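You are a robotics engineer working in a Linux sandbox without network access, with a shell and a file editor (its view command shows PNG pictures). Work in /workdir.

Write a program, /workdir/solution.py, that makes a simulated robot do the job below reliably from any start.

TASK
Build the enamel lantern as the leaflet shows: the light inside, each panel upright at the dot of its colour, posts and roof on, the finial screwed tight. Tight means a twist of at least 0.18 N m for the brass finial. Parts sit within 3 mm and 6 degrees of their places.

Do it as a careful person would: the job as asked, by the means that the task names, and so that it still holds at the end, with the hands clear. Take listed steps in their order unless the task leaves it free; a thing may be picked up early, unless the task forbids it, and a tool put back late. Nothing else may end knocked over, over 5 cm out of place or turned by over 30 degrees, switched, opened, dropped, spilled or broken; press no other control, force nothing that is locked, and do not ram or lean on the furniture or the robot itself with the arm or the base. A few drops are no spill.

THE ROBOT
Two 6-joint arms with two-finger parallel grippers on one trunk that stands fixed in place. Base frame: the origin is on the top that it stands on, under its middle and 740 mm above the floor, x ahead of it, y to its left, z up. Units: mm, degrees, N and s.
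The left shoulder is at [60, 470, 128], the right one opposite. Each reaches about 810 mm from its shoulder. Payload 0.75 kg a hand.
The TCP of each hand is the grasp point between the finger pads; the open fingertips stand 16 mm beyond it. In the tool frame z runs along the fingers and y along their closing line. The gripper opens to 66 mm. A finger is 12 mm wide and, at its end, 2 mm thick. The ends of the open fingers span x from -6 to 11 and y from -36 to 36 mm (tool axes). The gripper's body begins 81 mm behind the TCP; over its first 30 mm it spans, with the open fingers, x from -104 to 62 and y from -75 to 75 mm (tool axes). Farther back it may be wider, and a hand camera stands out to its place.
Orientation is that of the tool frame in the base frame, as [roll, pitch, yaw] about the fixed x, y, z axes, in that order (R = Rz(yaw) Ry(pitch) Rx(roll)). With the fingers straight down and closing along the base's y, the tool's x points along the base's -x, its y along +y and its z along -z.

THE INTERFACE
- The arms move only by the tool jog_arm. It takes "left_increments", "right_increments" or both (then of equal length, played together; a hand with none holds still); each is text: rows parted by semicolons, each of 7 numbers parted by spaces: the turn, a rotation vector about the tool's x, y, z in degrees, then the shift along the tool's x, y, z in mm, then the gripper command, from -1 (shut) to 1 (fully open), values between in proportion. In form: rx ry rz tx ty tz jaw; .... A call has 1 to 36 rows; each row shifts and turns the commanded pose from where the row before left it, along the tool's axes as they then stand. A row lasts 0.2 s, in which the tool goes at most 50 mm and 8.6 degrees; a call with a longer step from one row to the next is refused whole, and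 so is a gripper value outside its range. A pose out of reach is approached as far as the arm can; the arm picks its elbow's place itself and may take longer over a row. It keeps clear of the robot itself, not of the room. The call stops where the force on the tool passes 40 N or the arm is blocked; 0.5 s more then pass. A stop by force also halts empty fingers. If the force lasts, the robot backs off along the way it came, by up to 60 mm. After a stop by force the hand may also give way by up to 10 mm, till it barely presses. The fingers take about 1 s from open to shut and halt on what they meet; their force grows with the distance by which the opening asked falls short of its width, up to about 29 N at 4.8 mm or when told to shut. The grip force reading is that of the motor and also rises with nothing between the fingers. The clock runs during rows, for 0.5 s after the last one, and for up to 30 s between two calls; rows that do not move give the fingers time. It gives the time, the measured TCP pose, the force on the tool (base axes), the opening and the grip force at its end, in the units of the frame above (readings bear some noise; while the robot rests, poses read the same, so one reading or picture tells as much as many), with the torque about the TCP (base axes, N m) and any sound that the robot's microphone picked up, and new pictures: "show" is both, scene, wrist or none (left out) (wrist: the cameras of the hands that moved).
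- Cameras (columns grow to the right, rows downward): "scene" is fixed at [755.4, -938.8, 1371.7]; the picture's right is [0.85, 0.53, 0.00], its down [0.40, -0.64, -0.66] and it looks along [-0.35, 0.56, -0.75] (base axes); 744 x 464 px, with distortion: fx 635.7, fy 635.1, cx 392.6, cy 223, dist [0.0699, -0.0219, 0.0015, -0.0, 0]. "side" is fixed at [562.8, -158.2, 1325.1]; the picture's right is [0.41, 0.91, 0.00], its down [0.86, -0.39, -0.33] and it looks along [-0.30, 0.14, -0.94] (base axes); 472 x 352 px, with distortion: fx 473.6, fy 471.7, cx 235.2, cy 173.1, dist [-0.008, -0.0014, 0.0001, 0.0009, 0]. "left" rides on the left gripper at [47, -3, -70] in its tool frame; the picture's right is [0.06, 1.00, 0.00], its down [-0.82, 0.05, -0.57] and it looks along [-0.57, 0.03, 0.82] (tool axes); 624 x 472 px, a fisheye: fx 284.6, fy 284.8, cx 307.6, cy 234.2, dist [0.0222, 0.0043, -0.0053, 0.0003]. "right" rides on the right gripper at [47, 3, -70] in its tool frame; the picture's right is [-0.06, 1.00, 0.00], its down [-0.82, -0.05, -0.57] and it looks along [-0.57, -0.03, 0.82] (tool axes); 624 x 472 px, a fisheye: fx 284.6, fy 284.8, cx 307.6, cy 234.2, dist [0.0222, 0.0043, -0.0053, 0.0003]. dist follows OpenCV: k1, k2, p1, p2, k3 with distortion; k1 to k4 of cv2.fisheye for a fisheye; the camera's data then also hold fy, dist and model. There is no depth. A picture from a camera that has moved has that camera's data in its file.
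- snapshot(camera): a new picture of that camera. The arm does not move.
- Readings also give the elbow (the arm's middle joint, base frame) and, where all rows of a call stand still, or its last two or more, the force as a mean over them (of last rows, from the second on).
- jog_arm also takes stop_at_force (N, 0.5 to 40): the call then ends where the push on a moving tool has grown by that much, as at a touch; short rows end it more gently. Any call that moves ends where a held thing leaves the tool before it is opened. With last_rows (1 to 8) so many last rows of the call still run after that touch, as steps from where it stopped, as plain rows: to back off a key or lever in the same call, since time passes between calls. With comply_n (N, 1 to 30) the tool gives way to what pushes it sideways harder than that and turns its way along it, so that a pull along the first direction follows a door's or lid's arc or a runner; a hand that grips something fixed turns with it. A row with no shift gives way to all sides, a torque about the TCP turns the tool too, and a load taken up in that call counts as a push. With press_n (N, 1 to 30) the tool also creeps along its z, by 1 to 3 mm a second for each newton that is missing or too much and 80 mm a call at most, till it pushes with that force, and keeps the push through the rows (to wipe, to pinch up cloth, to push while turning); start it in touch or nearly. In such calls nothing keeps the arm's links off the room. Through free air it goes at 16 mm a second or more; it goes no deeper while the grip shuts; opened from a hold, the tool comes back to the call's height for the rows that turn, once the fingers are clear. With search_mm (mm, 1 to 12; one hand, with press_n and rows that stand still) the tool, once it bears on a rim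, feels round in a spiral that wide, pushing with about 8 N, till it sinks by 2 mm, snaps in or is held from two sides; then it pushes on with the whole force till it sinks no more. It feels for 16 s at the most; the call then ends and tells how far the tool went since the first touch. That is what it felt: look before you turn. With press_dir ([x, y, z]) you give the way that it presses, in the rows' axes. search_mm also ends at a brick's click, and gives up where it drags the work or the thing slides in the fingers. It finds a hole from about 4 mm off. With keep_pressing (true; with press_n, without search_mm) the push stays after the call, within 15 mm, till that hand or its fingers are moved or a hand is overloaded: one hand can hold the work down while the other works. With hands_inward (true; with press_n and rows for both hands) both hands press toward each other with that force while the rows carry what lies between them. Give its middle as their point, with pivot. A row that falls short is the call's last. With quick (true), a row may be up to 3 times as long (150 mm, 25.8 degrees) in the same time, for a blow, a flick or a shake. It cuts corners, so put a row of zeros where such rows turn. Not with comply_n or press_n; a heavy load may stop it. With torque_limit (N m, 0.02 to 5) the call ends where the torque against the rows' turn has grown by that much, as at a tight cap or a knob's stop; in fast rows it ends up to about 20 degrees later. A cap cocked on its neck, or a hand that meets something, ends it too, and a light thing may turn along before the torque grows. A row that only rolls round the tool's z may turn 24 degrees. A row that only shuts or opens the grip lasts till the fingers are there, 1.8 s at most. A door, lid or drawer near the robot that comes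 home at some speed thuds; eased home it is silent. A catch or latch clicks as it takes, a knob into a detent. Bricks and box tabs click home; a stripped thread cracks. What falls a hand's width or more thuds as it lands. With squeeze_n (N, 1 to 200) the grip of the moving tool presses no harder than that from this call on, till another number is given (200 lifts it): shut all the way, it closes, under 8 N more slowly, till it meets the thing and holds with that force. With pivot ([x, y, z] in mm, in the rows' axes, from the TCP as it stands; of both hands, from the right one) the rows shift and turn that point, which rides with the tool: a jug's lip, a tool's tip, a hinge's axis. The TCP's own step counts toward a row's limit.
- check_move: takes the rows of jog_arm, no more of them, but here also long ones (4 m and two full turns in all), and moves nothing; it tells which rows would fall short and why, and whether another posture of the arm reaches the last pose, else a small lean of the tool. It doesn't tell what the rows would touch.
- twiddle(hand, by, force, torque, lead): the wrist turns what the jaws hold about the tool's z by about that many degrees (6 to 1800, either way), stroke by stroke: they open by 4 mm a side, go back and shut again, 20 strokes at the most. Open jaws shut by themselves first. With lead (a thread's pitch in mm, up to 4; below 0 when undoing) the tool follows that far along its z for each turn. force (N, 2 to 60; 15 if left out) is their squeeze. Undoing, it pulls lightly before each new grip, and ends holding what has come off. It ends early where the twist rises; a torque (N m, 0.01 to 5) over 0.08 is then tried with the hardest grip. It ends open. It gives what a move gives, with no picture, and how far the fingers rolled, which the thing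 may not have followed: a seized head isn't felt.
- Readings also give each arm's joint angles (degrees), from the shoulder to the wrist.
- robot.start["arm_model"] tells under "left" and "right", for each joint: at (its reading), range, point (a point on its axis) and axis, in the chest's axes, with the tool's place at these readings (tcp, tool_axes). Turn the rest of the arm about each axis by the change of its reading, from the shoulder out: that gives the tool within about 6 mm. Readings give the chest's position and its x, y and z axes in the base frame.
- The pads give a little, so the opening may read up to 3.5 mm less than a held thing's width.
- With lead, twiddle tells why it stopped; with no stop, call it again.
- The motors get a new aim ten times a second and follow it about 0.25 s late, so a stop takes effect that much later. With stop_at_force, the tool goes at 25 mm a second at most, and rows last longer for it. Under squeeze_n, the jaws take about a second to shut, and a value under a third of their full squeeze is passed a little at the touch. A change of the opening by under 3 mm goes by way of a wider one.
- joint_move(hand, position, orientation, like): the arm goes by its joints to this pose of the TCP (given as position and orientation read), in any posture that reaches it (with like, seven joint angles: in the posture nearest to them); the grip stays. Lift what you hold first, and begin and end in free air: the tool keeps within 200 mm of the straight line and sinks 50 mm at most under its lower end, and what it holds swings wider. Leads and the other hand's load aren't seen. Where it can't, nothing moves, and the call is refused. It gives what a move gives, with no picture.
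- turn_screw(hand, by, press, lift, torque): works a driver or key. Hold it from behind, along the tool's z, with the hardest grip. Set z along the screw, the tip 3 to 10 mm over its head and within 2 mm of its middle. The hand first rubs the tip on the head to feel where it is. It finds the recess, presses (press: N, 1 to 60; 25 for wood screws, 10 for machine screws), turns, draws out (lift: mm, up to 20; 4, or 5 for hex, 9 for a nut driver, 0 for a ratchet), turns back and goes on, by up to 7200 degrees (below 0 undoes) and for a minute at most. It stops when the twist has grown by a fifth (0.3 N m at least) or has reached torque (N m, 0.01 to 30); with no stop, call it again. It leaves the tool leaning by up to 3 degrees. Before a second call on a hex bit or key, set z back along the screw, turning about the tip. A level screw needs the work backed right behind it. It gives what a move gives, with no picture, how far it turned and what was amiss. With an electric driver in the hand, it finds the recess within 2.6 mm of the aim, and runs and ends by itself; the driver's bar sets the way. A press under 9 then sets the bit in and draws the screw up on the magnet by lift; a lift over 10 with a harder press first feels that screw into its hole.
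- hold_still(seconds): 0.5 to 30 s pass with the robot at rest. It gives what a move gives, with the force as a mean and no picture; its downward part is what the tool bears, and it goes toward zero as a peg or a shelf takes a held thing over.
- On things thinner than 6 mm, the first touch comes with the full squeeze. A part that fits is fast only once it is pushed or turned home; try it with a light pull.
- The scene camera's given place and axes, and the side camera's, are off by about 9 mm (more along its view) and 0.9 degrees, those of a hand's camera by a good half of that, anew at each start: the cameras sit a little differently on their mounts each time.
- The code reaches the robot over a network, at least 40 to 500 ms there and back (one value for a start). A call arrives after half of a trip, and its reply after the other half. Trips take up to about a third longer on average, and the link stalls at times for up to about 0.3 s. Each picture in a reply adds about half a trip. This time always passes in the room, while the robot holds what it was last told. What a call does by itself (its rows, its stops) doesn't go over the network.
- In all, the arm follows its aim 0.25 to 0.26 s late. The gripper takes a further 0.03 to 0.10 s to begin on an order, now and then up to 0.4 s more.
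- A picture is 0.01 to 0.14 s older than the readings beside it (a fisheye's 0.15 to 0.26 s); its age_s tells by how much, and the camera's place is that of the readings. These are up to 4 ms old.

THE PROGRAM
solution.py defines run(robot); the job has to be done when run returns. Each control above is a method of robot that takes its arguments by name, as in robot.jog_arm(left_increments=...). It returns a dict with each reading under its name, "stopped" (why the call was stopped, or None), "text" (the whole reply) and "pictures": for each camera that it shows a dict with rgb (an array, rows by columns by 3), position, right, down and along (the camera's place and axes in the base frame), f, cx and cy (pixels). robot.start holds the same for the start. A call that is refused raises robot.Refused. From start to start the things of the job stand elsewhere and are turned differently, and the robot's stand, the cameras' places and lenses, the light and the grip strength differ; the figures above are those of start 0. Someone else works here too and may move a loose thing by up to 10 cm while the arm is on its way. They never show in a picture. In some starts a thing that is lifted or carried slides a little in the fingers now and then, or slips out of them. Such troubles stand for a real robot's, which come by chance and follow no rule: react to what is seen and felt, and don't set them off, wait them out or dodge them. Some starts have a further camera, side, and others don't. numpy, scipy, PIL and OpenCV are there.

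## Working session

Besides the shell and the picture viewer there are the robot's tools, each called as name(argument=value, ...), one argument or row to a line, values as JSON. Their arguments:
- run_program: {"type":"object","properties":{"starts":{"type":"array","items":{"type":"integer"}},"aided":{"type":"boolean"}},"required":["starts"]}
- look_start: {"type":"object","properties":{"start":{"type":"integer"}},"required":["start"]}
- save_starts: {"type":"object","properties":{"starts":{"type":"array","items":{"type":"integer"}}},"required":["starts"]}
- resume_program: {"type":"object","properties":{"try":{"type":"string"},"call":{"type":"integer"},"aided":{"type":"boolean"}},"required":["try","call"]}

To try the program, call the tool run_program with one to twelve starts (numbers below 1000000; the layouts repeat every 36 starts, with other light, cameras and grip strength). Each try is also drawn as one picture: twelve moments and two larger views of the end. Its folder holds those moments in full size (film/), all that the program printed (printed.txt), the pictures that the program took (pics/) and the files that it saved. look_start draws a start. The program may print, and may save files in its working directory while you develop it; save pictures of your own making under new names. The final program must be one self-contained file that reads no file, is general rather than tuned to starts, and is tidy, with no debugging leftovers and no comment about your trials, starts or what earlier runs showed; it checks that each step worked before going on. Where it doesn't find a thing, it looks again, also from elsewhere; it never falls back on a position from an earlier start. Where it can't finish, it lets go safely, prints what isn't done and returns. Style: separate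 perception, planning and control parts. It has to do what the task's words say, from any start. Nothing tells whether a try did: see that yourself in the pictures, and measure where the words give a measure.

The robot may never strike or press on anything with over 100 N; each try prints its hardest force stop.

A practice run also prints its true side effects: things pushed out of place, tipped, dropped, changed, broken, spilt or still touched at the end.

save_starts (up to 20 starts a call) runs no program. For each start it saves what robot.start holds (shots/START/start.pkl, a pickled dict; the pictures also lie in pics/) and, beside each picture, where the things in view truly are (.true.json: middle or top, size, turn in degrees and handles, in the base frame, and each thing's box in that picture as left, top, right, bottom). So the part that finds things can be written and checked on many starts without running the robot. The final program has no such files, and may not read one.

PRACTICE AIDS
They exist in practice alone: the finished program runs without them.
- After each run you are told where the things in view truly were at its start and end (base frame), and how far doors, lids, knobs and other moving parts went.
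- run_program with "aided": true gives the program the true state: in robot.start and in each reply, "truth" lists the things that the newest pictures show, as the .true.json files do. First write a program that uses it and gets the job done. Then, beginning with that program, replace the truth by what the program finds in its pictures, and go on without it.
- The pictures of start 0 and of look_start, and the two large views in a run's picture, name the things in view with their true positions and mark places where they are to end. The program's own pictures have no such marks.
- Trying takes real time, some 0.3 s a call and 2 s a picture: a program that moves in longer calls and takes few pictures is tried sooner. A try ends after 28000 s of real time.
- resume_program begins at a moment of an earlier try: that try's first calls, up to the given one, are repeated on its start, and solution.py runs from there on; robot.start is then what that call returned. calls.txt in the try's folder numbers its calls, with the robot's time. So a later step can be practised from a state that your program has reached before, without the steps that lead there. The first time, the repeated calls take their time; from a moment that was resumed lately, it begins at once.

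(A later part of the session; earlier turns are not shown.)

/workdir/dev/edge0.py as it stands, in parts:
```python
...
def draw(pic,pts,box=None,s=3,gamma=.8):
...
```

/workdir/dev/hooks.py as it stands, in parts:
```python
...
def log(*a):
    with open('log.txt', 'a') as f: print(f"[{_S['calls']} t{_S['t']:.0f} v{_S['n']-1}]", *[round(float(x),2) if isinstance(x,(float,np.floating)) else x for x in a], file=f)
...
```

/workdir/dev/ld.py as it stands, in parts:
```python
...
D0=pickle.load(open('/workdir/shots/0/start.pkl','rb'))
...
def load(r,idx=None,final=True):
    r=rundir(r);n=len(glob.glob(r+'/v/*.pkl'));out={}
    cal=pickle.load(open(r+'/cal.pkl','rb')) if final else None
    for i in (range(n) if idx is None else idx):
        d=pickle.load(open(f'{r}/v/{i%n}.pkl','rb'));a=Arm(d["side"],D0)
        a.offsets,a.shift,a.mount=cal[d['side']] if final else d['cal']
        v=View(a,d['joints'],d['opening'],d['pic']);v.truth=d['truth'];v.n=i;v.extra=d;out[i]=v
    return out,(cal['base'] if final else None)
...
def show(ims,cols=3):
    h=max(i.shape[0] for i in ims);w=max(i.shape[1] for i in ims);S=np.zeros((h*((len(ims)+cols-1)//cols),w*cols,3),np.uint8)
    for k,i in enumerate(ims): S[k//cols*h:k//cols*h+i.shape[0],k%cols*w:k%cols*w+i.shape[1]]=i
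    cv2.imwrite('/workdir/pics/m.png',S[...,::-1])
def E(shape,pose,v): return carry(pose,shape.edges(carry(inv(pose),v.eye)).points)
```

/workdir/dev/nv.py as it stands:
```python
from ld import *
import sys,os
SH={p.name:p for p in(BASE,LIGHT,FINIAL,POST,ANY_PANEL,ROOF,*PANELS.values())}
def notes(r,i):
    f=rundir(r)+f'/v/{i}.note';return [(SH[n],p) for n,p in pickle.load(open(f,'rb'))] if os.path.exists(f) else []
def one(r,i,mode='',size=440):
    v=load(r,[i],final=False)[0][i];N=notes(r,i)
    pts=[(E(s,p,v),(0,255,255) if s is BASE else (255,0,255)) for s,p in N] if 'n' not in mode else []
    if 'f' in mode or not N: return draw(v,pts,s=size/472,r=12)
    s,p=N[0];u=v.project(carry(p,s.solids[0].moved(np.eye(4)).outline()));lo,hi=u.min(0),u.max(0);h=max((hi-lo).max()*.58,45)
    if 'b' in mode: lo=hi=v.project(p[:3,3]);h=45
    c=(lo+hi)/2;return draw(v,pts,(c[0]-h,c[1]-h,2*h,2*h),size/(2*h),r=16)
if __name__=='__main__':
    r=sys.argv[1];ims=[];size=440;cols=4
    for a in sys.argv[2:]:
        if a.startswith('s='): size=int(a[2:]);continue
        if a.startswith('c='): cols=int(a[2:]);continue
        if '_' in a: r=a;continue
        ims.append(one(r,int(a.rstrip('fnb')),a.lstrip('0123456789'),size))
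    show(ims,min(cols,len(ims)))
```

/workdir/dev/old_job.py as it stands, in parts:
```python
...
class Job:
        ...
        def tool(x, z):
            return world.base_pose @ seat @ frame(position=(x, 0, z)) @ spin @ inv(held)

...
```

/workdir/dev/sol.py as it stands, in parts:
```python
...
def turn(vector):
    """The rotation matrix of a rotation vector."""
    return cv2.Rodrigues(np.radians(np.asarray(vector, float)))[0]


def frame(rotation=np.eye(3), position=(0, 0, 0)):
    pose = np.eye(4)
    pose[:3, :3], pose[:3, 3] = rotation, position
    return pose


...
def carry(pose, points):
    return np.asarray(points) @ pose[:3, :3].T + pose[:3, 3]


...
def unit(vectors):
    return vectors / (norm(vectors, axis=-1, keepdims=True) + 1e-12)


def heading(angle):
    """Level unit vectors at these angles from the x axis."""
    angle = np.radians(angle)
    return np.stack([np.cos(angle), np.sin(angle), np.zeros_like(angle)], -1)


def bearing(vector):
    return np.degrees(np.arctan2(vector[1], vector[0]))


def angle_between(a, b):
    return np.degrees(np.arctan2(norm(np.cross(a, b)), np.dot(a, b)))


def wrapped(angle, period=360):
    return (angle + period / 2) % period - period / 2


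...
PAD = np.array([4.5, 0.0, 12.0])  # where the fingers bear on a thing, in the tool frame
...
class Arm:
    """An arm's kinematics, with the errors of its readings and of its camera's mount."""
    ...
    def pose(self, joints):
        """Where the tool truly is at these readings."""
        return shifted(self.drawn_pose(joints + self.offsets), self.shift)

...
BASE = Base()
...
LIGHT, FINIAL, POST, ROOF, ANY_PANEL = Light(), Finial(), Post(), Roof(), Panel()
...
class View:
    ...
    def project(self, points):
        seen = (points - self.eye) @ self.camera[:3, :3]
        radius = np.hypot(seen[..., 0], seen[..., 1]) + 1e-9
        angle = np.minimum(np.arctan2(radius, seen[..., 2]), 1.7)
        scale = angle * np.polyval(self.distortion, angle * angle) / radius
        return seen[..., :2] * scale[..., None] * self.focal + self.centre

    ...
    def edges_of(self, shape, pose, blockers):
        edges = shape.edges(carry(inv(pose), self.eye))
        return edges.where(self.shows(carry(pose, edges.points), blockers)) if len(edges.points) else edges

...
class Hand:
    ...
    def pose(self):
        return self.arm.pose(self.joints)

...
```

View /workdir/pics/m.png

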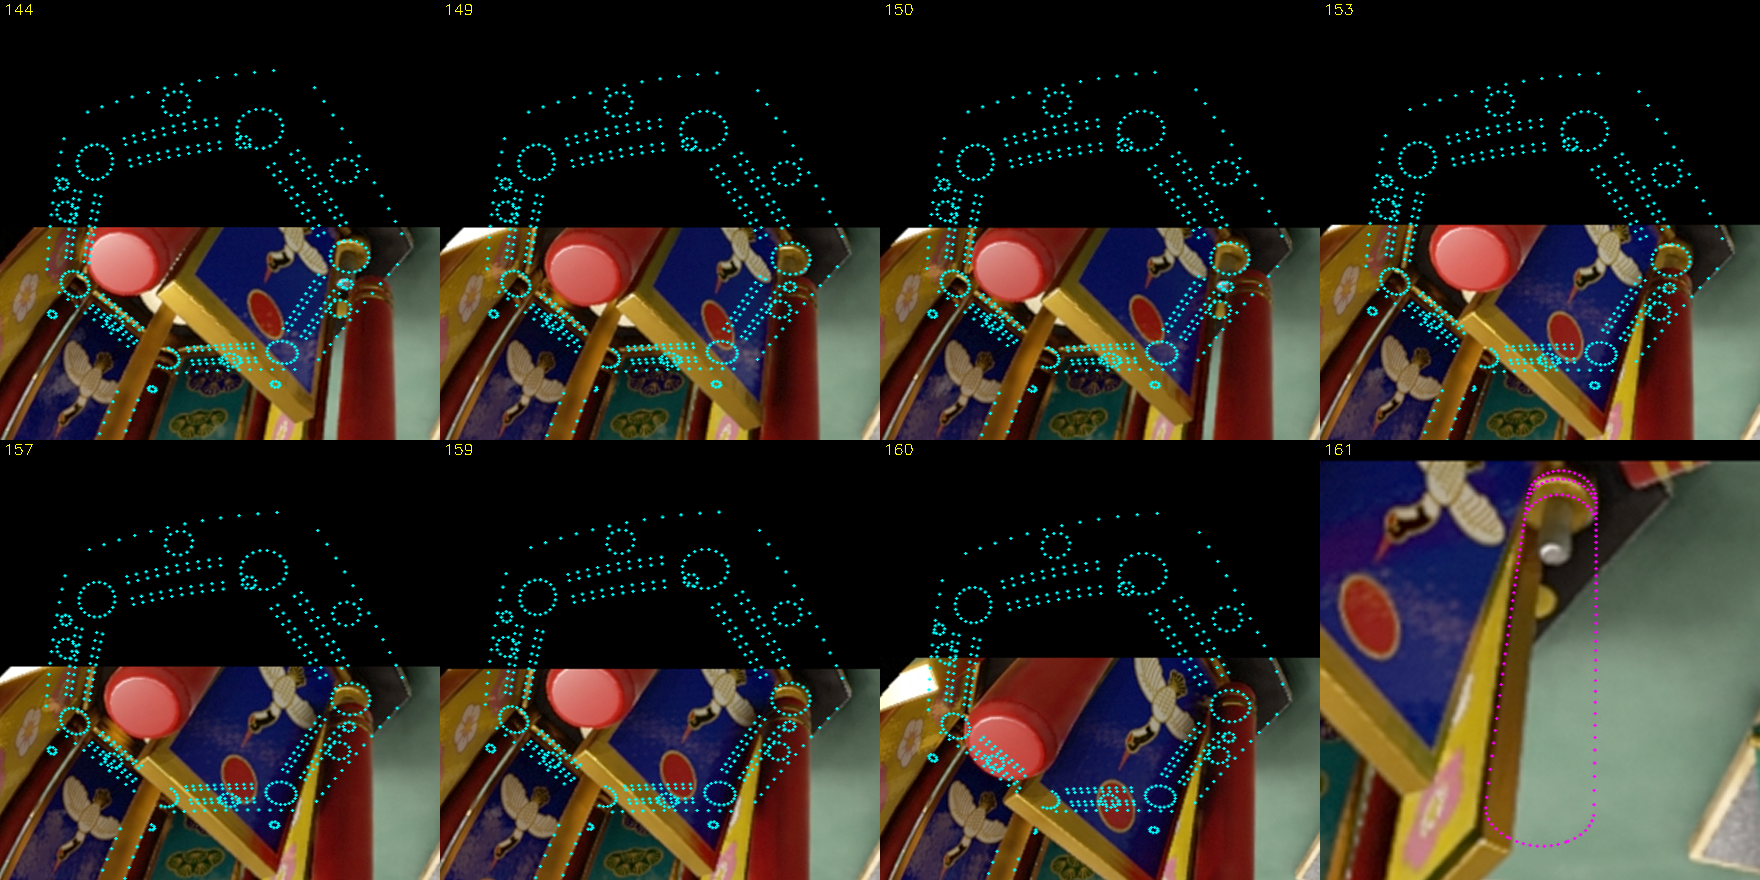

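```bash
cd /workdir/dev; cat ld.py; cat hooks.py; cat > t81.py <<'E'
import pickle,sys,numpy as np,re
r=sys.argv[1]
for i in range(int(sys.argv[2]),int(sys.argv[3])):
    d=pickle.load(open(f'/workdir/runs/{r}/v/{i}.pkl','rb'));T=d['truth'];T=T['things'] if isinstance(T,dict) else T
    P=[t for t in T if 'red' in t['name']];t=max(P,key=lambda t:t['centre'][2]);print(i,{k:v for k,v in t.items() if k not in('name','box')})
E
python3 t81.py 036_start125 141 161 | cut -c1-200
```

```text
from sol import *
import sol,pickle,glob,time
np.set_printoptions(precision=2,suppress=True,linewidth=200)
D0=pickle.load(open('/workdir/shots/0/start.pkl','rb'))
def rundir(r):
    return r if r.startswith('/') else '/workdir/runs/'+r
def load(r,idx=None,final=True):
    r=rundir(r);n=len(glob.glob(r+'/v/*.pkl'));out={}
    cal=pickle.load(open(r+'/cal.pkl','rb')) if final else None
    for i in (range(n) if idx is None else idx):
        d=pickle.load(open(f'{r}/v/{i%n}.pkl','rb'));a=Arm(d["side"],D0)
        a.offsets,a.shift,a.mount=cal[d['side']] if final else d['cal']
        v=View(a,d['joints'],d['opening'],d['pic']);v.truth=d['truth'];v.n=i;v.extra=d;out[i]=v
    return out,(cal['base'] if final else None)
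def ortho(v,z,low,high,res=2):
    xs=np.arange(high[0],low[0],-res);ys=np.arange(high[1],low[1],-res)
    P=np.stack(np.meshgrid(xs,ys,[z],indexing='ij'),-1)[:,:,0]*1.
    uv=v.project(P);return (sample(v.rgb,uv)*sample(v.clear,uv)[...,None]).astype(np.uint8)
def draw(v,pts=(),box=None,s=1,gamma=.75,label=None,r=14):
    im=v.rgb
    if box is None: box=(0,0,im.shape[1],im.shape[0])
    M=np.array([[s,0,-box[0]*s],[0,s,-box[1]*s]],float)
    c=cv2.warpAffine(im.astype(np.uint8),M,(int(round(box[2]*s)),int(round(box[3]*s))),flags=cv2.INTER_CUBIC);c=(255*(c/255.)**gamma).astype(np.uint8)
    for P,col in pts:
        if len(P):
          for q in (v.project(np.asarray(P,float).reshape(-1,3))-box[:2])*s:
            if np.all(abs(q)<5000): cv2.circle(c,(int(q[0]*16),int(q[1]*16)),r,col,-1,cv2.LINE_AA,4)
    cv2.putText(c,str(getattr(v,'n','') if label is None else label),(3,14),0,.5,(255,255,0),1)
    return c
def zoom(v,centre,radius,pts=(),size=330,**k):
    u=v.project(np.array(centre,float));h=radius/norm(v.eye-centre)*290
    return draw(v,pts,(u[0]-h,u[1]-h,2*h,2*h),size/(2*h),**k)
def show(ims,cols=3):
    h=max(i.shape[0] for i in ims);w=max(i.shape[1] for i in ims);S=np.zeros((h*((len(ims)+cols-1)//cols),w*cols,3),np.uint8)
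    for k,i in enumerate(ims): S[k//cols*h:k//cols*h+i.shape[0],k%cols*w:k%cols*w+i.shape[1]]=i
    cv2.imwrite('/workdir/pics/m.png',S[...,::-1])
def E(shape,pose,v): return carry(pose,shape.edges(carry(inv(pose),v.eye)).points)
# ---------------- development hooks
import pickle as _pk, time as _tm, traceback as _tb, sys as _sys, os as _os
cv2.setNumThreads(1)
np.set_printoptions(precision=2, suppress=True, linewidth=220)
_S = dict(n=0, calls=0, t=0, truth=None, t0=_tm.time(), job=None)
def log(*a):
    with open('log.txt', 'a') as f: print(f"[{_S['calls']} t{_S['t']:.0f} v{_S['n']-1}]", *[round(float(x),2) if isinstance(x,(float,np.floating)) else x for x in a], file=f)
def note(kind, view, *sp):
    _pk.dump([(s.name, p) for s, p in zip(sp[::2], sp[1::2])], open(f'v/{view.n}.note', 'wb'))
def _leans(T):
    T = T['things'] if isinstance(T, dict) else T
    b = [t for t in T if 'base' in t['name']]
    if b: _S['b'] = np.array(b[0]['centre'])
    if 'b' not in _S: return
    L = _S.setdefault('L', {}); ch = False
    for t in T:
        d = np.array(t['centre']) - _S['b']
        if 'panel' in t['name'] and norm(d[:2]) < 70 and t['centre'][2] < 76.5:
            k = int(bearing(d) % 360 // 10 * 10); k = min(list(L) + [k], key=lambda j: abs(wrapped(j - k)) - 25 * (j in L)); x = round(norm(d[:2]) - 57.15)
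            if abs(L.get(k, 99) - x) > 1: L[k] = x; ch = True
    if ch: log('LEANS', L)
_play = Hand.play
def _p(self, path, heed=1.0, **k):
    a, sl = self.aim, self.slack
    r = _play(self, path, heed, **k)
    with open('moves.txt', 'a') as f: print(_S['calls'], self.arm.sign, heed, len(path), self.opening, *np.r_[a, path[-1], self.joints, sl, self.slack].round(3), file=f)
    return r
Hand.play = _p
class _Spy:
    def __init__(s, r): s._r = r; s.start = r.start; s.Refused = r.Refused
    def __getstate__(s): return {}
    def __getattr__(s, k):
        if k.startswith('_'): raise AttributeError(k)
        f = getattr(s._r, k)
        def g(**kw):
            t0 = _tm.time(); r = f(**kw); _S['calls'] += 1; _S['t'] = r.get('t', _S['t'])
            if r.get('truth'): _S['truth'] = r['truth']; _leans(r['truth'])
            with open('replies.txt', 'a') as o: print(_S['calls'], k, round(_tm.time() - t0, 1), {a: b for a, b in kw.items() if 'incr' not in a}, r['text'].replace('\n', ' | '), file=o)
            if r.get('stopped'): log('STOPPED', r['stopped'])
            return r
        return g
_view = Hand.view
def _v(self):
    v = _view(self); v.n = _S['n']; _S['n'] += 1
    _os.makedirs('v', exist_ok=True)
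    a = self.arm
    _pk.dump(dict(side=self.side, joints=self.joints, opening=self.opening, pic=self.reply['pictures'][self.side], truth=self.reply.get('truth'),
                  cal=(a.offsets, a.shift, a.mount), t=_S['t']), open(f'v/{v.n}.pkl', 'wb'))
    return v
Hand.view = _v
_cal = Surveyor.calibrate
def _c(s):
    _cal(s)
    _pk.dump({k: (h.arm.offsets, h.arm.shift, h.arm.mount) for k, h in s.hands.items()} | {'base': s.world.base_pose}, open('cal.pkl', 'wb'))
Surveyor.calibrate = _c
_PARTS = {p.name: p for p in (LIGHT, FINIAL, POST, ROOF, *PANELS.values())}
def mark(job):
    w = job.world
    st = dict(hands={k: (h.arm.offsets, h.arm.shift, h.arm.mount, h.aim, h.slack, h.asked_opening) for k, h in job.hands.items()},
              base=w.base_pose, dots=w.dots, clutter=[tuple(s) for s in w.clutter],
              things=[dict(vars(t), part=t.part.name) for t in w.things], calls=_S['calls'],
              busy=job.surveyor.hand.side, spots=w.spots, loads={k: (w.things.index(f.thing), f.held) for k, f in job.hands.items() if f.thing},
              job=(job.twist, job.checked, job.mishaps, job.fitter.spin), steps=[(p.name, s) for p, s in job.steps])
    _os.makedirs('m', exist_ok=True); _pk.dump(st, open(f"m/{_S['calls']}.pkl", 'wb')); log('MARK')
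def restore(job, st):
    w = job.world
    for k, h in job.hands.items(): h.arm.offsets, h.arm.shift, h.arm.mount, h.aim, h.slack, h.asked_opening = st['hands'][k]
    w.base_pose, w.dots, w.clutter = st['base'], st['dots'], [Solid(*s) for s in st['clutter']]
    w.things = [Thing(**{k: v for k, v in dict(t, part=_PARTS[(t.get('colour', '') + ' ' + t['part']).strip()]).items() if k != 'colour'}) for t in st['things']]
    for k, (i, held) in st['loads'].items(): job.hands[k].thing, job.hands[k].held = w.things[i], held
    _S['calls'] = st['calls']; job.surveyor.hand = job.hands[st.get('busy') or 'right']; w.spots = st.get('spots', np.load('/workdir/dev/spots.npy'))
    _pk.dump({k: (h.arm.offsets, h.arm.shift, h.arm.mount) for k, h in job.hands.items()} | {'base': w.base_pose}, open('cal.pkl', 'wb'))
    job.steps = [(_PARTS[n], s) for n, s in st['steps']] if 'steps' in st else leaflet_steps(w, job.arms)
    if 'job' in st: job.twist, job.checked, job.mishaps, job.fitter.spin = st['job']
RESUME = None
def resumed(job): job.build(); log('twist', job.twist); job.clear_away()
_run = run
def run(robot):
    try:
        if RESUME:
            r, c = RESUME.split(':')
            robot = _Spy(robot); s0 = _pk.load(open('/workdir/shots/0/start.pkl', 'rb'))
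            real = robot.start; robot.start = s0
            job = Job(robot); robot.start = real
            for h in job.hands.values(): h.read(real)
            restore(job, _pk.load(open(f'/workdir/runs/{r}/m/{c}.pkl', 'rb')))
            resumed(job)
        else: _run(_Spy(robot))
    except Trouble as e: log('TROUBLE', e)
    except Exception: log('EXC', _tb.format_exc()[-700:])
    log('END real', round(_tm.time() - _S['t0']), 'cpu', round(_tm.process_time()))
141 {'centre': [229.0, -24.0, 83.0], 'size': [16.0, 16.0, 105.0], 'yaw': -41.0, 'tilt': 0, 'foot_top_z': [30.0, 135.0]}
142 {'centre': [40.0, 315.0, 96.0], 'size': [16.0, 16.0, 105.0], 'yaw': 90.0, 'tilt': 1, 'foot_top_z': [43.0, 149.0]}
143 {'centre': [158.0, 84.0, 125.0], 'size': [16.0, 16.0, 105.0], 'yaw': -49.0, 'tilt': 1, 'foot_top_z': [72.0, 177.0]}
144 {'centre': [160.0, 78.0, 111.0], 'size': [16.0, 16.0, 105.0], 'yaw': -50.0, 'tilt': 0, 'foot_top_z': [59.0, 164.0]}
145 {'centre': [160.0, 70.0, 110.0], 'size': [16.0, 16.0, 105.0], 'yaw': -50.0, 'tilt': 0, 'foot_top_z': [58.0, 163.0]}
146 {'centre': [157.0, 68.0, 111.0], 'size': [16.0, 16.0, 105.0], 'yaw': -49.0, 'tilt': 1, 'foot_top_z': [59.0, 164.0]}
147 {'centre': [158.0, 70.0, 112.0], 'size': [16.0, 16.0, 105.0], 'yaw': -50.0, 'tilt': 1, 'foot_top_z': [59.0, 164.0]}
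148 {'centre': [159.0, 70.0, 111.0], 'size': [16.0, 16.0, 105.0], 'yaw': -49.0, 'tilt': 1, 'foot_top_z': [59.0, 164.0]}
149 {'centre': [158.0, 71.0, 111.0], 'size': [16.0, 16.0, 105.0], 'yaw': -50.0, 'tilt': 0, 'foot_top_z': [58.0, 163.0]}
150 {'centre': [156.0, 77.0, 113.0], 'size': [16.0, 16.0, 105.0], 'yaw': -50.0, 'tilt': 2, 'foot_top_z': [60.0, 166.0]}
151 {'centre': [158.0, 70.0, 111.0], 'size': [16.0, 16.0, 105.0], 'yaw': -50.0, 'tilt': 2, 'foot_top_z': [58.0, 164.0]}
152 {'centre': [154.0, 70.0, 112.0], 'size': [16.0, 16.0, 105.0], 'yaw': -49.0, 'tilt': 3, 'foot_top_z': [59.0, 165.0]}
153 {'centre': [158.0, 68.0, 110.0], 'size': [16.0, 16.0, 105.0], 'yaw': -40.0, 'tilt': 2, 'foot_top_z': [57.0, 163.0]}
154 {'centre': [154.0, 75.0, 111.0], 'size': [16.0, 16.0, 105.0], 'yaw': -40.0, 'tilt': 4, 'foot_top_z': [58.0, 165.0]}
155 {'centre': [157.0, 68.0, 109.0], 'size': [16.0, 16.0, 105.0], 'yaw': -40.0, 'tilt': 3, 'foot_top_z': [56.0, 162.0]}
156 {'centre': [154.0, 71.0, 111.0], 'size': [16.0, 16.0, 105.0], 'yaw': -40.0, 'tilt': 3, 'foot_top_z': [58.0, 164.0]}
157 {'centre': [154.0, 69.0, 112.0], 'size': [16.0, 16.0, 105.0], 'yaw': -41.0, 'tilt': 3, 'foot_top_z': [59.0, 165.0]}
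158 {'centre': [154.0, 74.0, 112.0], 'size': [16.0, 16.0, 105.0], 'yaw': -40.0, 'tilt': 6, 'foot_top_z': [59.0, 166.0]}
159 {'centre': [155.0, 68.0, 112.0], 'size': [16.0, 16.0, 105.0], 'yaw': -41.0, 'tilt': 6, 'foot_top_z': [59.0, 165.0]}
160 {'centre': [152.0, 69.0, 96.0], 'size': [16.0, 16.0, 105.0], 'yaw': -40.0, 'tilt': 6, 'foot_top_z': [42.0, 149.0]}
```

```bash
cd /workdir/dev; cat > z1.py <<'E'
from nv import *
r=sys.argv[1];ims=[]
for i in map(int,sys.argv[2:]):
    v=load(r,[i],final=False)[0][i];N=notes(r,i);b=N[0][1]
    c=v.project(carry(v.tool,np.array([60.7,.4,90.8])));h=40
    ims.append(draw(v,[],(c[0]-h,c[1]-h*.9,2*h,2*h),440/(2*h),r=16))
    ims.append(draw(v,[(E(BASE,b,v),(0,255,255)),(carry(b,v.edges_of(BASE,b,[]).points[:0]),(0,0,0))],(c[0]-h,c[1]-h*.9,2*h,2*h),440/(2*h),r=16))
show(ims,4)
E
python3 z1.py 036_start125 143 144 146 149
```

```text
(no output)
```

View /workdir/pics/m.png

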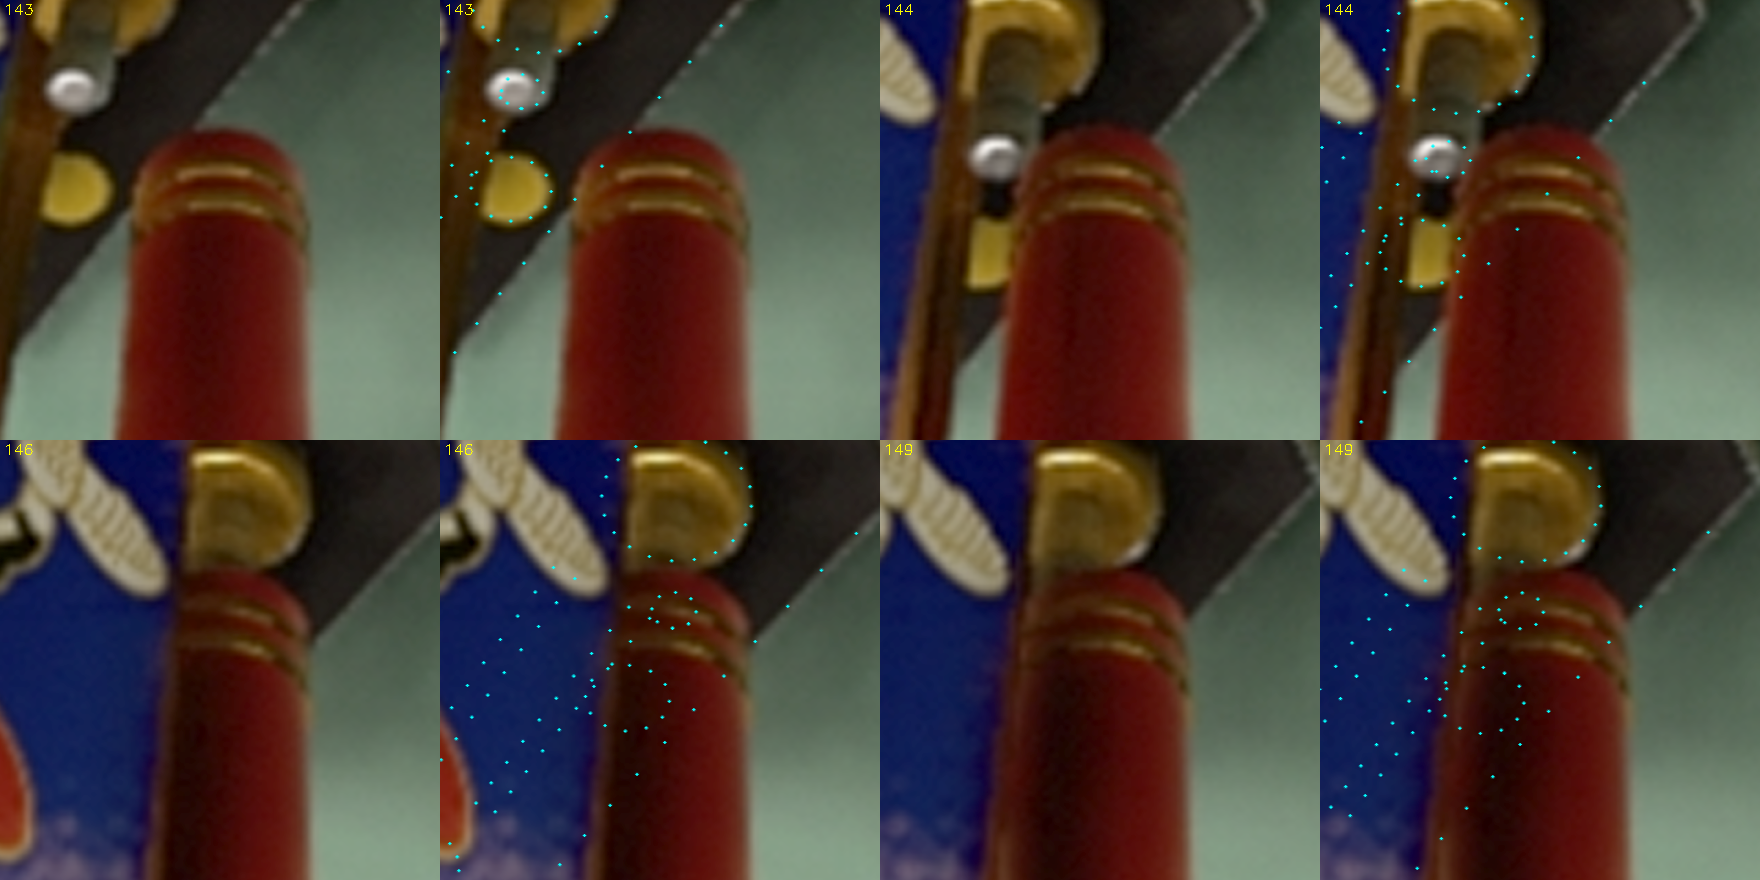

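```bash
cd /workdir/dev; cat > t82.py <<'E'
from nv import *
import re
rows=[]
def nums(s): return [float(x) for x in re.findall(r'-?\d+\.?\d*',s)]
for d in sorted(glob.glob('/workdir/runs/03[16]_*')):
    r=d.split('/')[-1];on=False;k=0
    for l in open(d+'/log.txt'):
        m=re.match(r'\[(\d+) t(\d+) v(-?\d+)\] +(\S+) ?(.*)',l)
        if not m: continue
        c,t,v,key,rest=m.groups();v=int(v)
        if key=='insert': on=rest.startswith('post');lean=nums(rest)[-1];tries=0;k+=on;E_=[]
        if not on: continue
        if key=='base': sup=nums(rest)[1]
        if key=='held': held=nums(rest)[3:6]
        if key=='seen' and tries==0 and nums(rest)[2]>25 and nums(rest)[2]<33:
            D=pickle.load(open(f'{d}/v/{v}.pkl','rb'));T=D['truth'];T=T['things'] if isinstance(T,dict) else T
            b=[t for t in T if 'base' in t['name']];P=[t for t in T if 'red' in t['name'] and t['centre'][2]>100]
            if not b or not P: continue
            b=b[0];p=np.array(P[0]['centre']);bc=np.array(b['centre'])*[1,1,0];ang=b['yaw']+60*np.round((bearing(p-bc)-b['yaw'])/60)
            rel=(p-bc-66*heading(ang));rel[2]-=83;est=turn(ang*Z)@np.array(nums(rest))
            a=Arm(D['side'],D0);a.offsets,a.shift,a.mount=D['cal'];tool=a.pose(D['joints']);f=unit(-tool[:3,0]*[1,1,0]);s=np.cross(f,Z)
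            bp=notes(r,v)[0][1]
            # centre as estimated
            hb=carry(tool,np.array(held));ax=unit(carry(tool,PAD)-hb);e=est+52.5*(ax-bp[:3,2])*[1,1,0]
            E_.append([(rel-e)@f,(rel-e)@s,(rel-e)[2],sup,P[0]['tilt'],angle_between(bp[:3,2],Z),angle_between(ax,Z),wrapped(bearing(f)-ang)]);last=nums(rest)
        if key=='tried':
            if tries==0 and E_: rows.append((r[-3:],k,lean,np.mean(E_,0),last,nums(rest)[2]))
            tries+=1
pickle.dump(rows,open('t82.pkl','wb'))
for L in (15,25,35):
    A=np.array([x[3] for x in rows if abs(x[2]-L)<4]);print(L,len(A),A.mean(0),A.std(0))
for x in rows:
    if x[5]>19.5 or norm(x[3][:2])>2: print(x[0],x[1],round(x[2]),x[3].round(1),x[4],x[5])
E
python3 t82.py
```

```text
15 2 [-3.12  0.69 -1.61 97.62  1.12  1.09  1.01 88.76] [ 0.11  1.19  1.96 19.28  0.88  0.88  0.46  0.06]
25 83 [ -1.15   0.05  -0.37  67.67   0.41   0.33   0.68 -13.04] [ 0.8   0.69  0.87 13.83  0.44  0.32  0.38 86.22]
35 36 [-1.61 -0.5  -0.19 40.1   0.42  0.25  0.57 14.03] [ 1.27  1.08  0.93  9.38  0.36  0.21  0.33 85.42]
t64 1 25 [-2.2  0.4  0.2 82.   0.   0.2  0.3 59.5] [-0.0, 1.01, 27.93] 16.71
t64 3 15 [-3.2  1.9 -3.6 78.3  2.   2.   1.5 88.8] [-0.19, 0.09, 27.55] 17.02
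t64 4 25 [ -2.   -0.6  -4.3  45.9   1.    1.4   0.7 -90.8] [-0.04, 0.41, 25.79] 16.93
t64 6 35 [ -3.6  -2.8  -0.3  36.3   1.    1.    1.2 -91.1] [-0.44, 0.17, 28.28] 23.81
t68 5 35 [-2.   0.3 -1.3 44.6  1.   0.3  0.4 75.4] [-0.41, 0.33, 30.06] 15.95
t68 6 35 [-3.6  2.   0.3 33.9  1.   0.4  0.7 90.8] [-0.77, 0.79, 25.97] 17.69
t71 3 25 [-2.5  0.5 -1.5 69.2  1.   0.6  0.6 74.9] [-0.85, -0.19, 27.48] 17.66
t73 3 25 [-2.1 -0.5 -1.1 74.5  0.   0.1  1.4 90.5] [0.71, 0.19, 28.27] 15.97
t73 6 35 [ -0.9  -0.5   1.5  34.1   0.3   0.1   0.3 -89.8] [0.88, 0.21, 28.58] 21.84
t74 6 35 [ -4.   -1.4   0.6  39.7   0.3   0.2   0.4 -89.6] [0.95, -0.42, 27.53] 18.03
t75 2 26 [ -2.3   0.6  -0.5  77.7   0.5   0.1   0.4 -89.8] [1.03, -0.34, 27.2] 18.01
t75 6 35 [ -2.3  -2.6   1.2  30.8   1.    0.9   1.1 -90.1] [-0.05, -0.96, 28.89] 17.49
t77 3 25 [-2.5  2.9  0.3 64.1  1.5  1.1  1.6 45.2] [-0.53, 0.53, 29.51] 16.32
t77 4 25 [ -3.3   0.8  -0.5  40.6   2.    1.6   1.2 -90.8] [-0.17, -0.15, 28.38] 16.25
t88 6 35 [ -2.2   0.1  -0.1  35.1   0.5   0.2   1.3 -88.7] [0.78, -0.32, 27.67] 18.16
t91 1 25 [-2.1  0.3 -0.  67.2  0.5  0.2  0.7 74.3] [0.09, -0.36, 29.88] 16.28
t91 5 35 [-2.4  0.2 -0.  37.3  0.   0.3  0.8 89. ] [0.59, 0.8, 27.48] 17.17
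t93 1 25 [-0.6  0.4 -0.1 94.3  0.3  0.2  0.7 59.9] [2.46, 0.27, 27.66] 20.41
t93 2 25 [ -2.3   0.7  -0.7  74.4   0.    0.2   1.3 -90.6] [-0.55, -0.29, 27.68] 15.04
t93 6 35 [ -3.7  -2.    1.2  34.1   0.8   0.6   0.9 -91. ] [0.64, -1.17, 26.09] 21.89
108 3 25 [-2.  -0.5  0.6 69.   0.8  0.3  0.6 90.2] [0.47, 1.04, 27.9] 16.63
108 4 25 [ -2.8  -1.7   1.6  46.5   0.5   0.3   0.5 -89.7] [0.16, -0.93, 27.55] 21.36
112 1 35 [ -3.4  -1.1  -0.5  57.9   0.    0.1   0.8 -60.5] [0.16, -1.33, 28.27] 16.52
114 2 25 [ -2.7   0.5   0.2  81.9   0.    0.2   0.3 -89.4] [0.32, 0.02, 28.69] 17.29
114 4 25 [ -2.2  -0.2   1.1  53.1   0.3   0.3   0.6 -90. ] [0.62, -0.11, 27.68] 18.79
116 3 25 [-2.1 -0.2  0.1 74.2  0.   0.2  0.2 75.1] [-0.52, 0.89, 26.54] 18.62
119 1 36 [-2.   0.8 -0.8 63.   1.   0.1  0.2 60. ] [0.32, -0.41, 25.59] 17.82
119 5 25 [-2.   0.1  1.1 53.2  0.   0.3  0.3 88.8] [-0.55, 0.11, 27.28] 16.56
119 6 35 [ -3.3  -1.1   1.4  36.1   0.2   0.1   0.3 -90.9] [0.35, -1.35, 26.08] 17.92
121 1 25 [-1.2 -0.2 -0.3 80.8  0.3  0.4  0.5 59.2] [-0.49, -0.11, 27.98] 20.13
121 3 25 [-2.4 -0.4  0.1 75.5  0.7  0.2  0.9 88.9] [-0.55, 0.06, 28.73] 16.69
121 6 35 [ -2.7  -2.    0.6  41.    0.5   0.3   0.7 -91.9] [0.45, 0.08, 26.33] 23.08
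123 1 36 [-1.8  1.4  0.3 59.3  0.   0.1  0.4 59.7] [-0.8, -0.44, 25.43] 20.76
123 2 25 [ -0.8   0.3   0.1  73.4   0.7   0.3   0.9 -90.2] [0.18, 1.02, 28.74] 23.28
123 3 25 [-2.1 -0.7  0.3 74.8  0.   0.3  0.3 89.9] [0.7, 0.61, 28.41] 17.31
123 4 25 [  0.   -0.9   1.5  43.5   0.2   0.1   0.7 -90. ] [0.35, 1.02, 28.18] 22.13
123 5 35 [ -2.9  -1.4   1.   31.6   0.7   0.2   0.5 -89.9] [-0.52, -0.72, 28.6] 16.71
125 3 15 [ -3.   -0.5   0.4 116.9   0.2   0.2   0.6  88.7] [-0.59, -0.92, 27.39] 22.73
125 6 36 [ -2.7  -1.9  -0.   43.5   0.5   0.3   0.3 -90.9] [1.98, -0.97, 27.51] 23.39
```

```bash
cd /workdir/dev; cat > t83.py <<'E'
from nv import *
import re
rows=[]
def nums(s): return [float(x) for x in re.findall(r'-?\d+\.?\d*',s)]
for d in sorted(glob.glob('/workdir/runs/03[16]_*')):
    r=d.split('/')[-1];on=False;k=0
    for l in open(d+'/log.txt'):
        m=re.match(r'\[(\d+) t(\d+) v(-?\d+)\] +(\S+) ?(.*)',l)
        if not m: continue
        c,t,v,key,rest=m.groups();v=int(v)
        if key=='insert': on=rest.startswith('post');lean=nums(rest)[-1];tries=0;k+=on
        if not on: continue
        if key=='seen' and tries==0: aim=nums(rest);va=v
        if key=='tried':
            tries+=1
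            if tries==1: tr=nums(rest)[:3]
        if key=='home':
            D=pickle.load(open(f'{d}/v/{v}.pkl','rb'));bp=notes(r,v)[0][1]
            a=Arm(D['side'],D0);a.offsets,a.shift,a.mount=D['cal'];tool=a.pose(D['joints']);f=unit(-tool[:3,0]*[1,1,0]);s=np.cross(f,Z)
            p=carry(tool,np.array([55,0,93.]))-bp[:3,3];b0=bearing(bp[:3,0]);ang=b0+60*np.round((bearing(p)-b0)/60)
            M=np.array([f,s,Z])@turn(ang*Z)
            rows.append([int(r.split('start')[1]),k,lean,wrapped(bearing(f)-ang),tries,*M@aim,*M@tr,*M@nums(rest)[:3],va,v])
R=np.array(rows);np.save('t83.npy',R)
for L in (25,35):
  for sg in (1,-1):
    A=R[(abs(R[:,2]-L)<4)&(R[:,4]==1)&(R[:,3]*sg>0)];print(L,sg,len(A),A[:,5:14].mean(0),A[:,5:14].std(0))
print(R[R[:,4]>1][:,:14].round(1))
E
python3 t83.py
```

```text
25 1 35 [ 0.17  0.04 28.07  0.92 -0.23 16.76  1.22 -0.17 11.86] [0.47 0.65 1.08 0.46 0.52 0.81 0.58 0.55 1.21]
25 -1 42 [ 0.11 -0.17 28.04  0.72  0.04 16.56  1.21  0.11 11.51] [0.51 0.46 1.26 0.63 0.48 1.16 0.71 0.56 1.42]
35 1 20 [ 0.22  0.27 27.74  0.71  0.05 17.06  1.28 -0.21 11.75] [0.46 0.6  1.18 0.55 0.53 0.52 0.98 0.3  1.28]
35 -1 10 [ 0.71  0.03 27.73  1.94  0.72 17.46  3.12  0.76 12.96] [0.4  0.54 1.12 1.01 0.6  0.87 1.2  0.67 1.02]
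[[ 64.    6.   35.2 -89.8   2.   -0.2   0.4  28.3   2.    2.5  23.8   0.7   0.4  12.7]
 [ 73.    6.   35.  -90.6   2.   -0.2  -0.9  28.6   2.8   0.4  21.8   2.6   0.5  14.6]
 [ 93.    1.   25.1  60.2   2.    0.4  -0.6  24.6   0.9   0.6  20.4   1.5  -0.3  12.9]
 [ 93.    6.   35.3 -89.4   4.    1.2  -0.6  26.1   3.4  -0.1  21.9   3.3   1.   12.5]
 [108.    4.   25.1 -90.2   2.    0.9  -0.2  27.6   3.5   0.9  21.4   2.5   0.2  13.9]
 [121.    1.   25.2  60.8   2.   -0.3  -0.4  28.    0.6   0.1  20.1   0.4  -0.   12.5]
 [121.    6.   35.2 -90.4   4.   -0.1  -0.4  26.3   1.7   1.4  23.1   1.4   1.3  12.7]
 [123.    1.   35.6  60.4   2.   -0.8  -0.5  25.4   0.7  -1.1  20.8   1.7  -0.4  14.3]
 [123.    2.   25.3 -90.5   2.   -1.   -0.2  28.7   3.8  -2.   23.3   2.6  -0.2  11.2]
 [123.    4.   25.1 -89.3   7.   -1.   -0.4  28.2   2.7   0.5  22.1  -1.8   0.5  12.8]
 [125.    3.   15.5  89.3   2.   -0.9  -0.6  27.4   4.    0.1  22.7   1.1  -0.1   9.9]
 [125.    6.   35.5 -89.    4.    1.   -2.   27.5   4.8   0.1  23.4   0.7  -2.   10.6]]
```

```bash
cd /workdir/dev; cat > z2.py <<'E'
from nv import *
r=sys.argv[1];ims=[]
for i in map(int,sys.argv[2:]):
    v=load(r,[i],final=False)[0][i]
    ims.append(draw(v,[(carry(v.tool,np.array([PAD])),(0,255,0))],(235,0,150,290),2.8,r=30));print(i,v.joints,v.tool[:3,2])
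show(ims,4)
E
python3 z2.py 036_start125 149 150 157 159
```

```text
149 [ 93.45  12.24  93.14 -37.59  81.56 107.72] [ 0.58  0.05 -0.82]
150 [ 93.49  11.24  94.03 -37.55  81.76 107.68] [ 0.58  0.06 -0.82]
157 [ 93.28  11.53  93.73 -37.38  80.4  108.16] [ 0.57  0.04 -0.82]
159 [ 92.73  11.53  93.64 -37.12  79.92 107.89] [ 0.56  0.03 -0.82]
```

View /workdir/pics/m.png

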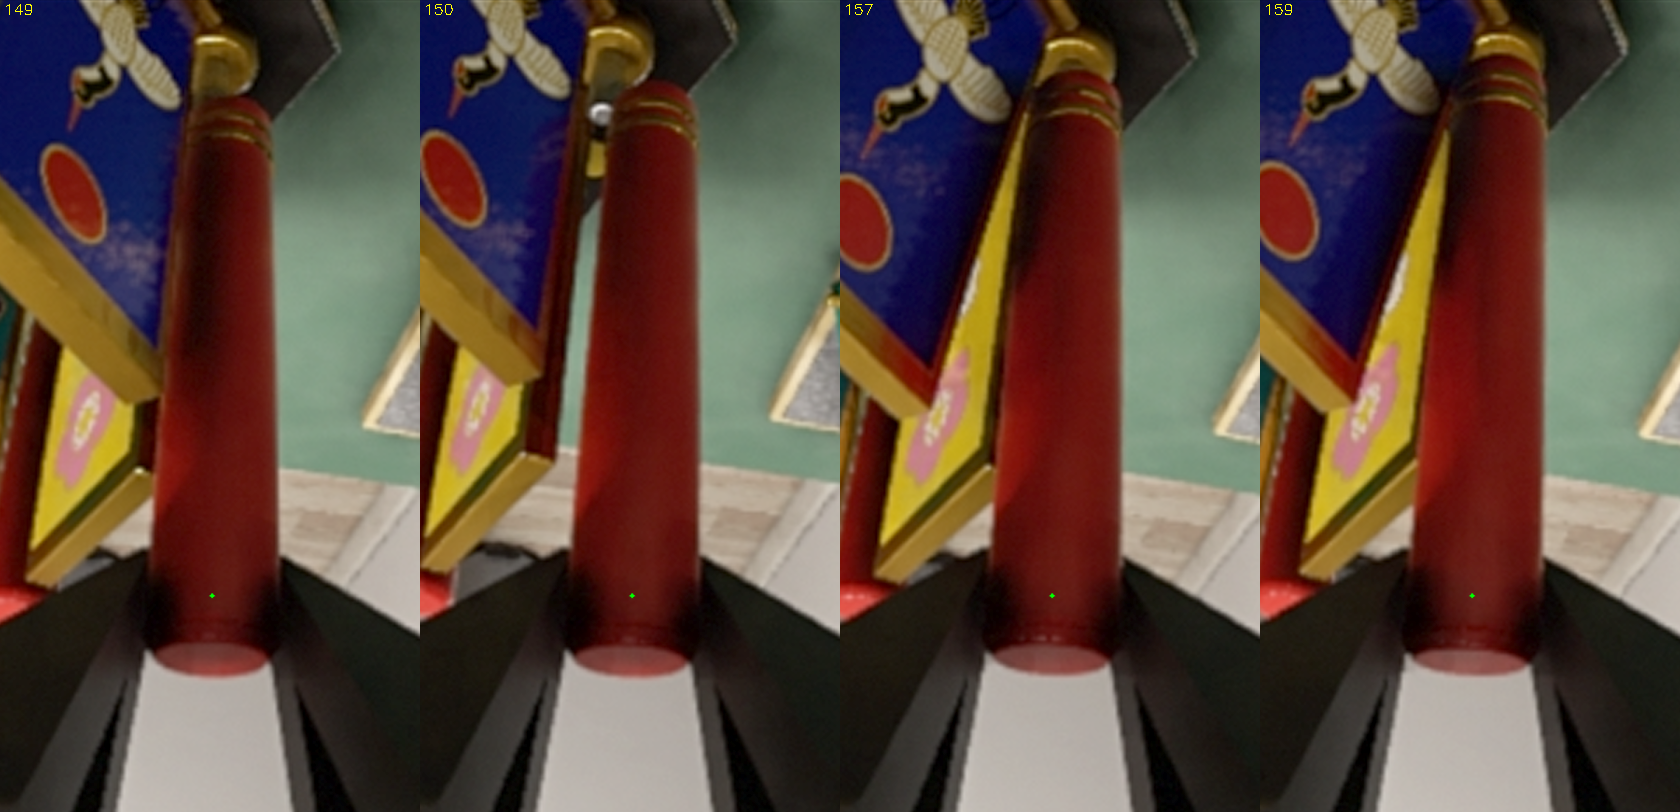

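```bash
cd /workdir/dev; sed -n 1,58p ../src/30_kit.py; cat > t84.py <<'E'
from nv import *
import re
def nums(s): return [float(x) for x in re.findall(r'-?\d+\.?\d*',s)]
def cases():
  out=[]
  for d in sorted(glob.glob('/workdir/runs/03[16]_*')):
    r=d.split('/')[-1];on=False;cur=None
    for l in open(d+'/log.txt'):
        m=re.match(r'\[(\d+) t(\d+) v(-?\d+)\] +(\S+) ?(.*)',l)
        if not m: continue
        c,t,v,key,rest=m.groups();v=int(v)
        if key=='pick':
            on=rest.startswith('post')
            if on: cur=dict(run=r,steps=[],lean=None);out.append(cur)
        if not on: continue
        if key=='insert': cur['lean']=nums(rest)[-1]
        if key=='held': cur['steps'].append(dict(v=v,held=np.array(nums(rest)[3:6])))
        if key in('seen','tried','home'): cur['steps'][-1][key]=np.array(nums(rest)[:3])
        if key in('MARK','RELEASED'): on=False
  return [c for c in out if c['lean']]
if __name__=='__main__':
  C=cases();ims=[]
  for c in C[::len(C)//6][:6]:
    i=c['steps'][2]['v'];v=load(c['run'],[i],final=False)[0][i];h=c['steps'][2]['held']
    ax=unit(PAD-h);p=v.tool@frame(np.c_[np.cross(Y,ax),unit(np.cross(ax,np.cross(Y,ax))),ax],h)
    for z,w in((6,26),(103,36)):
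        u=v.project(carry(p,z*Z));ims.append(draw(v,[(E(POST,p,v),(0,255,255))],(u[0]-w,u[1]-w,2*w,2*w),400/(2*w),r=20))
  show(ims,4)
E
python3 t84.py
```

```text
# ----------------------------------------------------------------------------------------------
# Models of the kit
# ----------------------------------------------------------------------------------------------

class Edges(namedtuple("Edges", "points along outward tint")):
    """Samples of a thing's edges.  The mix of red, green and blue in tint falls off outward; the
    shorter the tint, the more any other change of colour counts too."""

    @classmethod
    def of(cls, points, along, outward, tint):
        return cls(*(np.broadcast_to(np.asarray(a, float), np.shape(points))
                     for a in (points, along, outward, tint)))

    @classmethod
    def line(cls, a, b, outward, tint, count):
        points = np.linspace(a, b, 2 * count + 1)[1::2]
        return cls.of(points, unit(np.subtract(b, a)), outward, tint)

    @classmethod
    def circle(cls, centre, radius, tint, count, outward=1):
        spokes = heading(np.arange(count) * 360 / count)
        return cls.of(np.add(centre, radius * spokes), np.cross(Z, spokes), outward * spokes, tint)

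    @classmethod
    def join(cls, pieces):
        return cls(*map(np.vstack, zip(*pieces)))

    def turned(self, rotation):
        return Edges(self.points @ rotation.T, self.along @ rotation.T, self.outward @ rotation.T, self.tint)

    def moved(self, pose):
        return self.turned(pose[:3, :3])._replace(points=carry(pose, self.points))

    def where(self, keep):
        return Edges(*(a[keep] for a in self))

    def seen_past(self, solids, eye):
        edges = self
        for solid in solids:
            edges = edges.where(~solid.hides(eye, edges.points))
        return edges

    def drop(self, changes):
        """How much these changes of colour, one for each sample, look like the edge."""
        return (changes * self.tint).sum(-1) + np.maximum(1 - norm(self.tint, axis=1), 0) * norm(changes, axis=-1)


ANY = (0, 0, 0)
BRIGHT = (0.7, 0.7, 0)
DARK = (-0.58, -0.58, -0.58)
GOLDEN = (0.6, 0.35, -0.72)
GLOSSY = (0.2, 0.12, -0.24)
RED = (0.45, -0.45, 0)


class Fingers:
    """Both fingers as their own camera sees them."""
```

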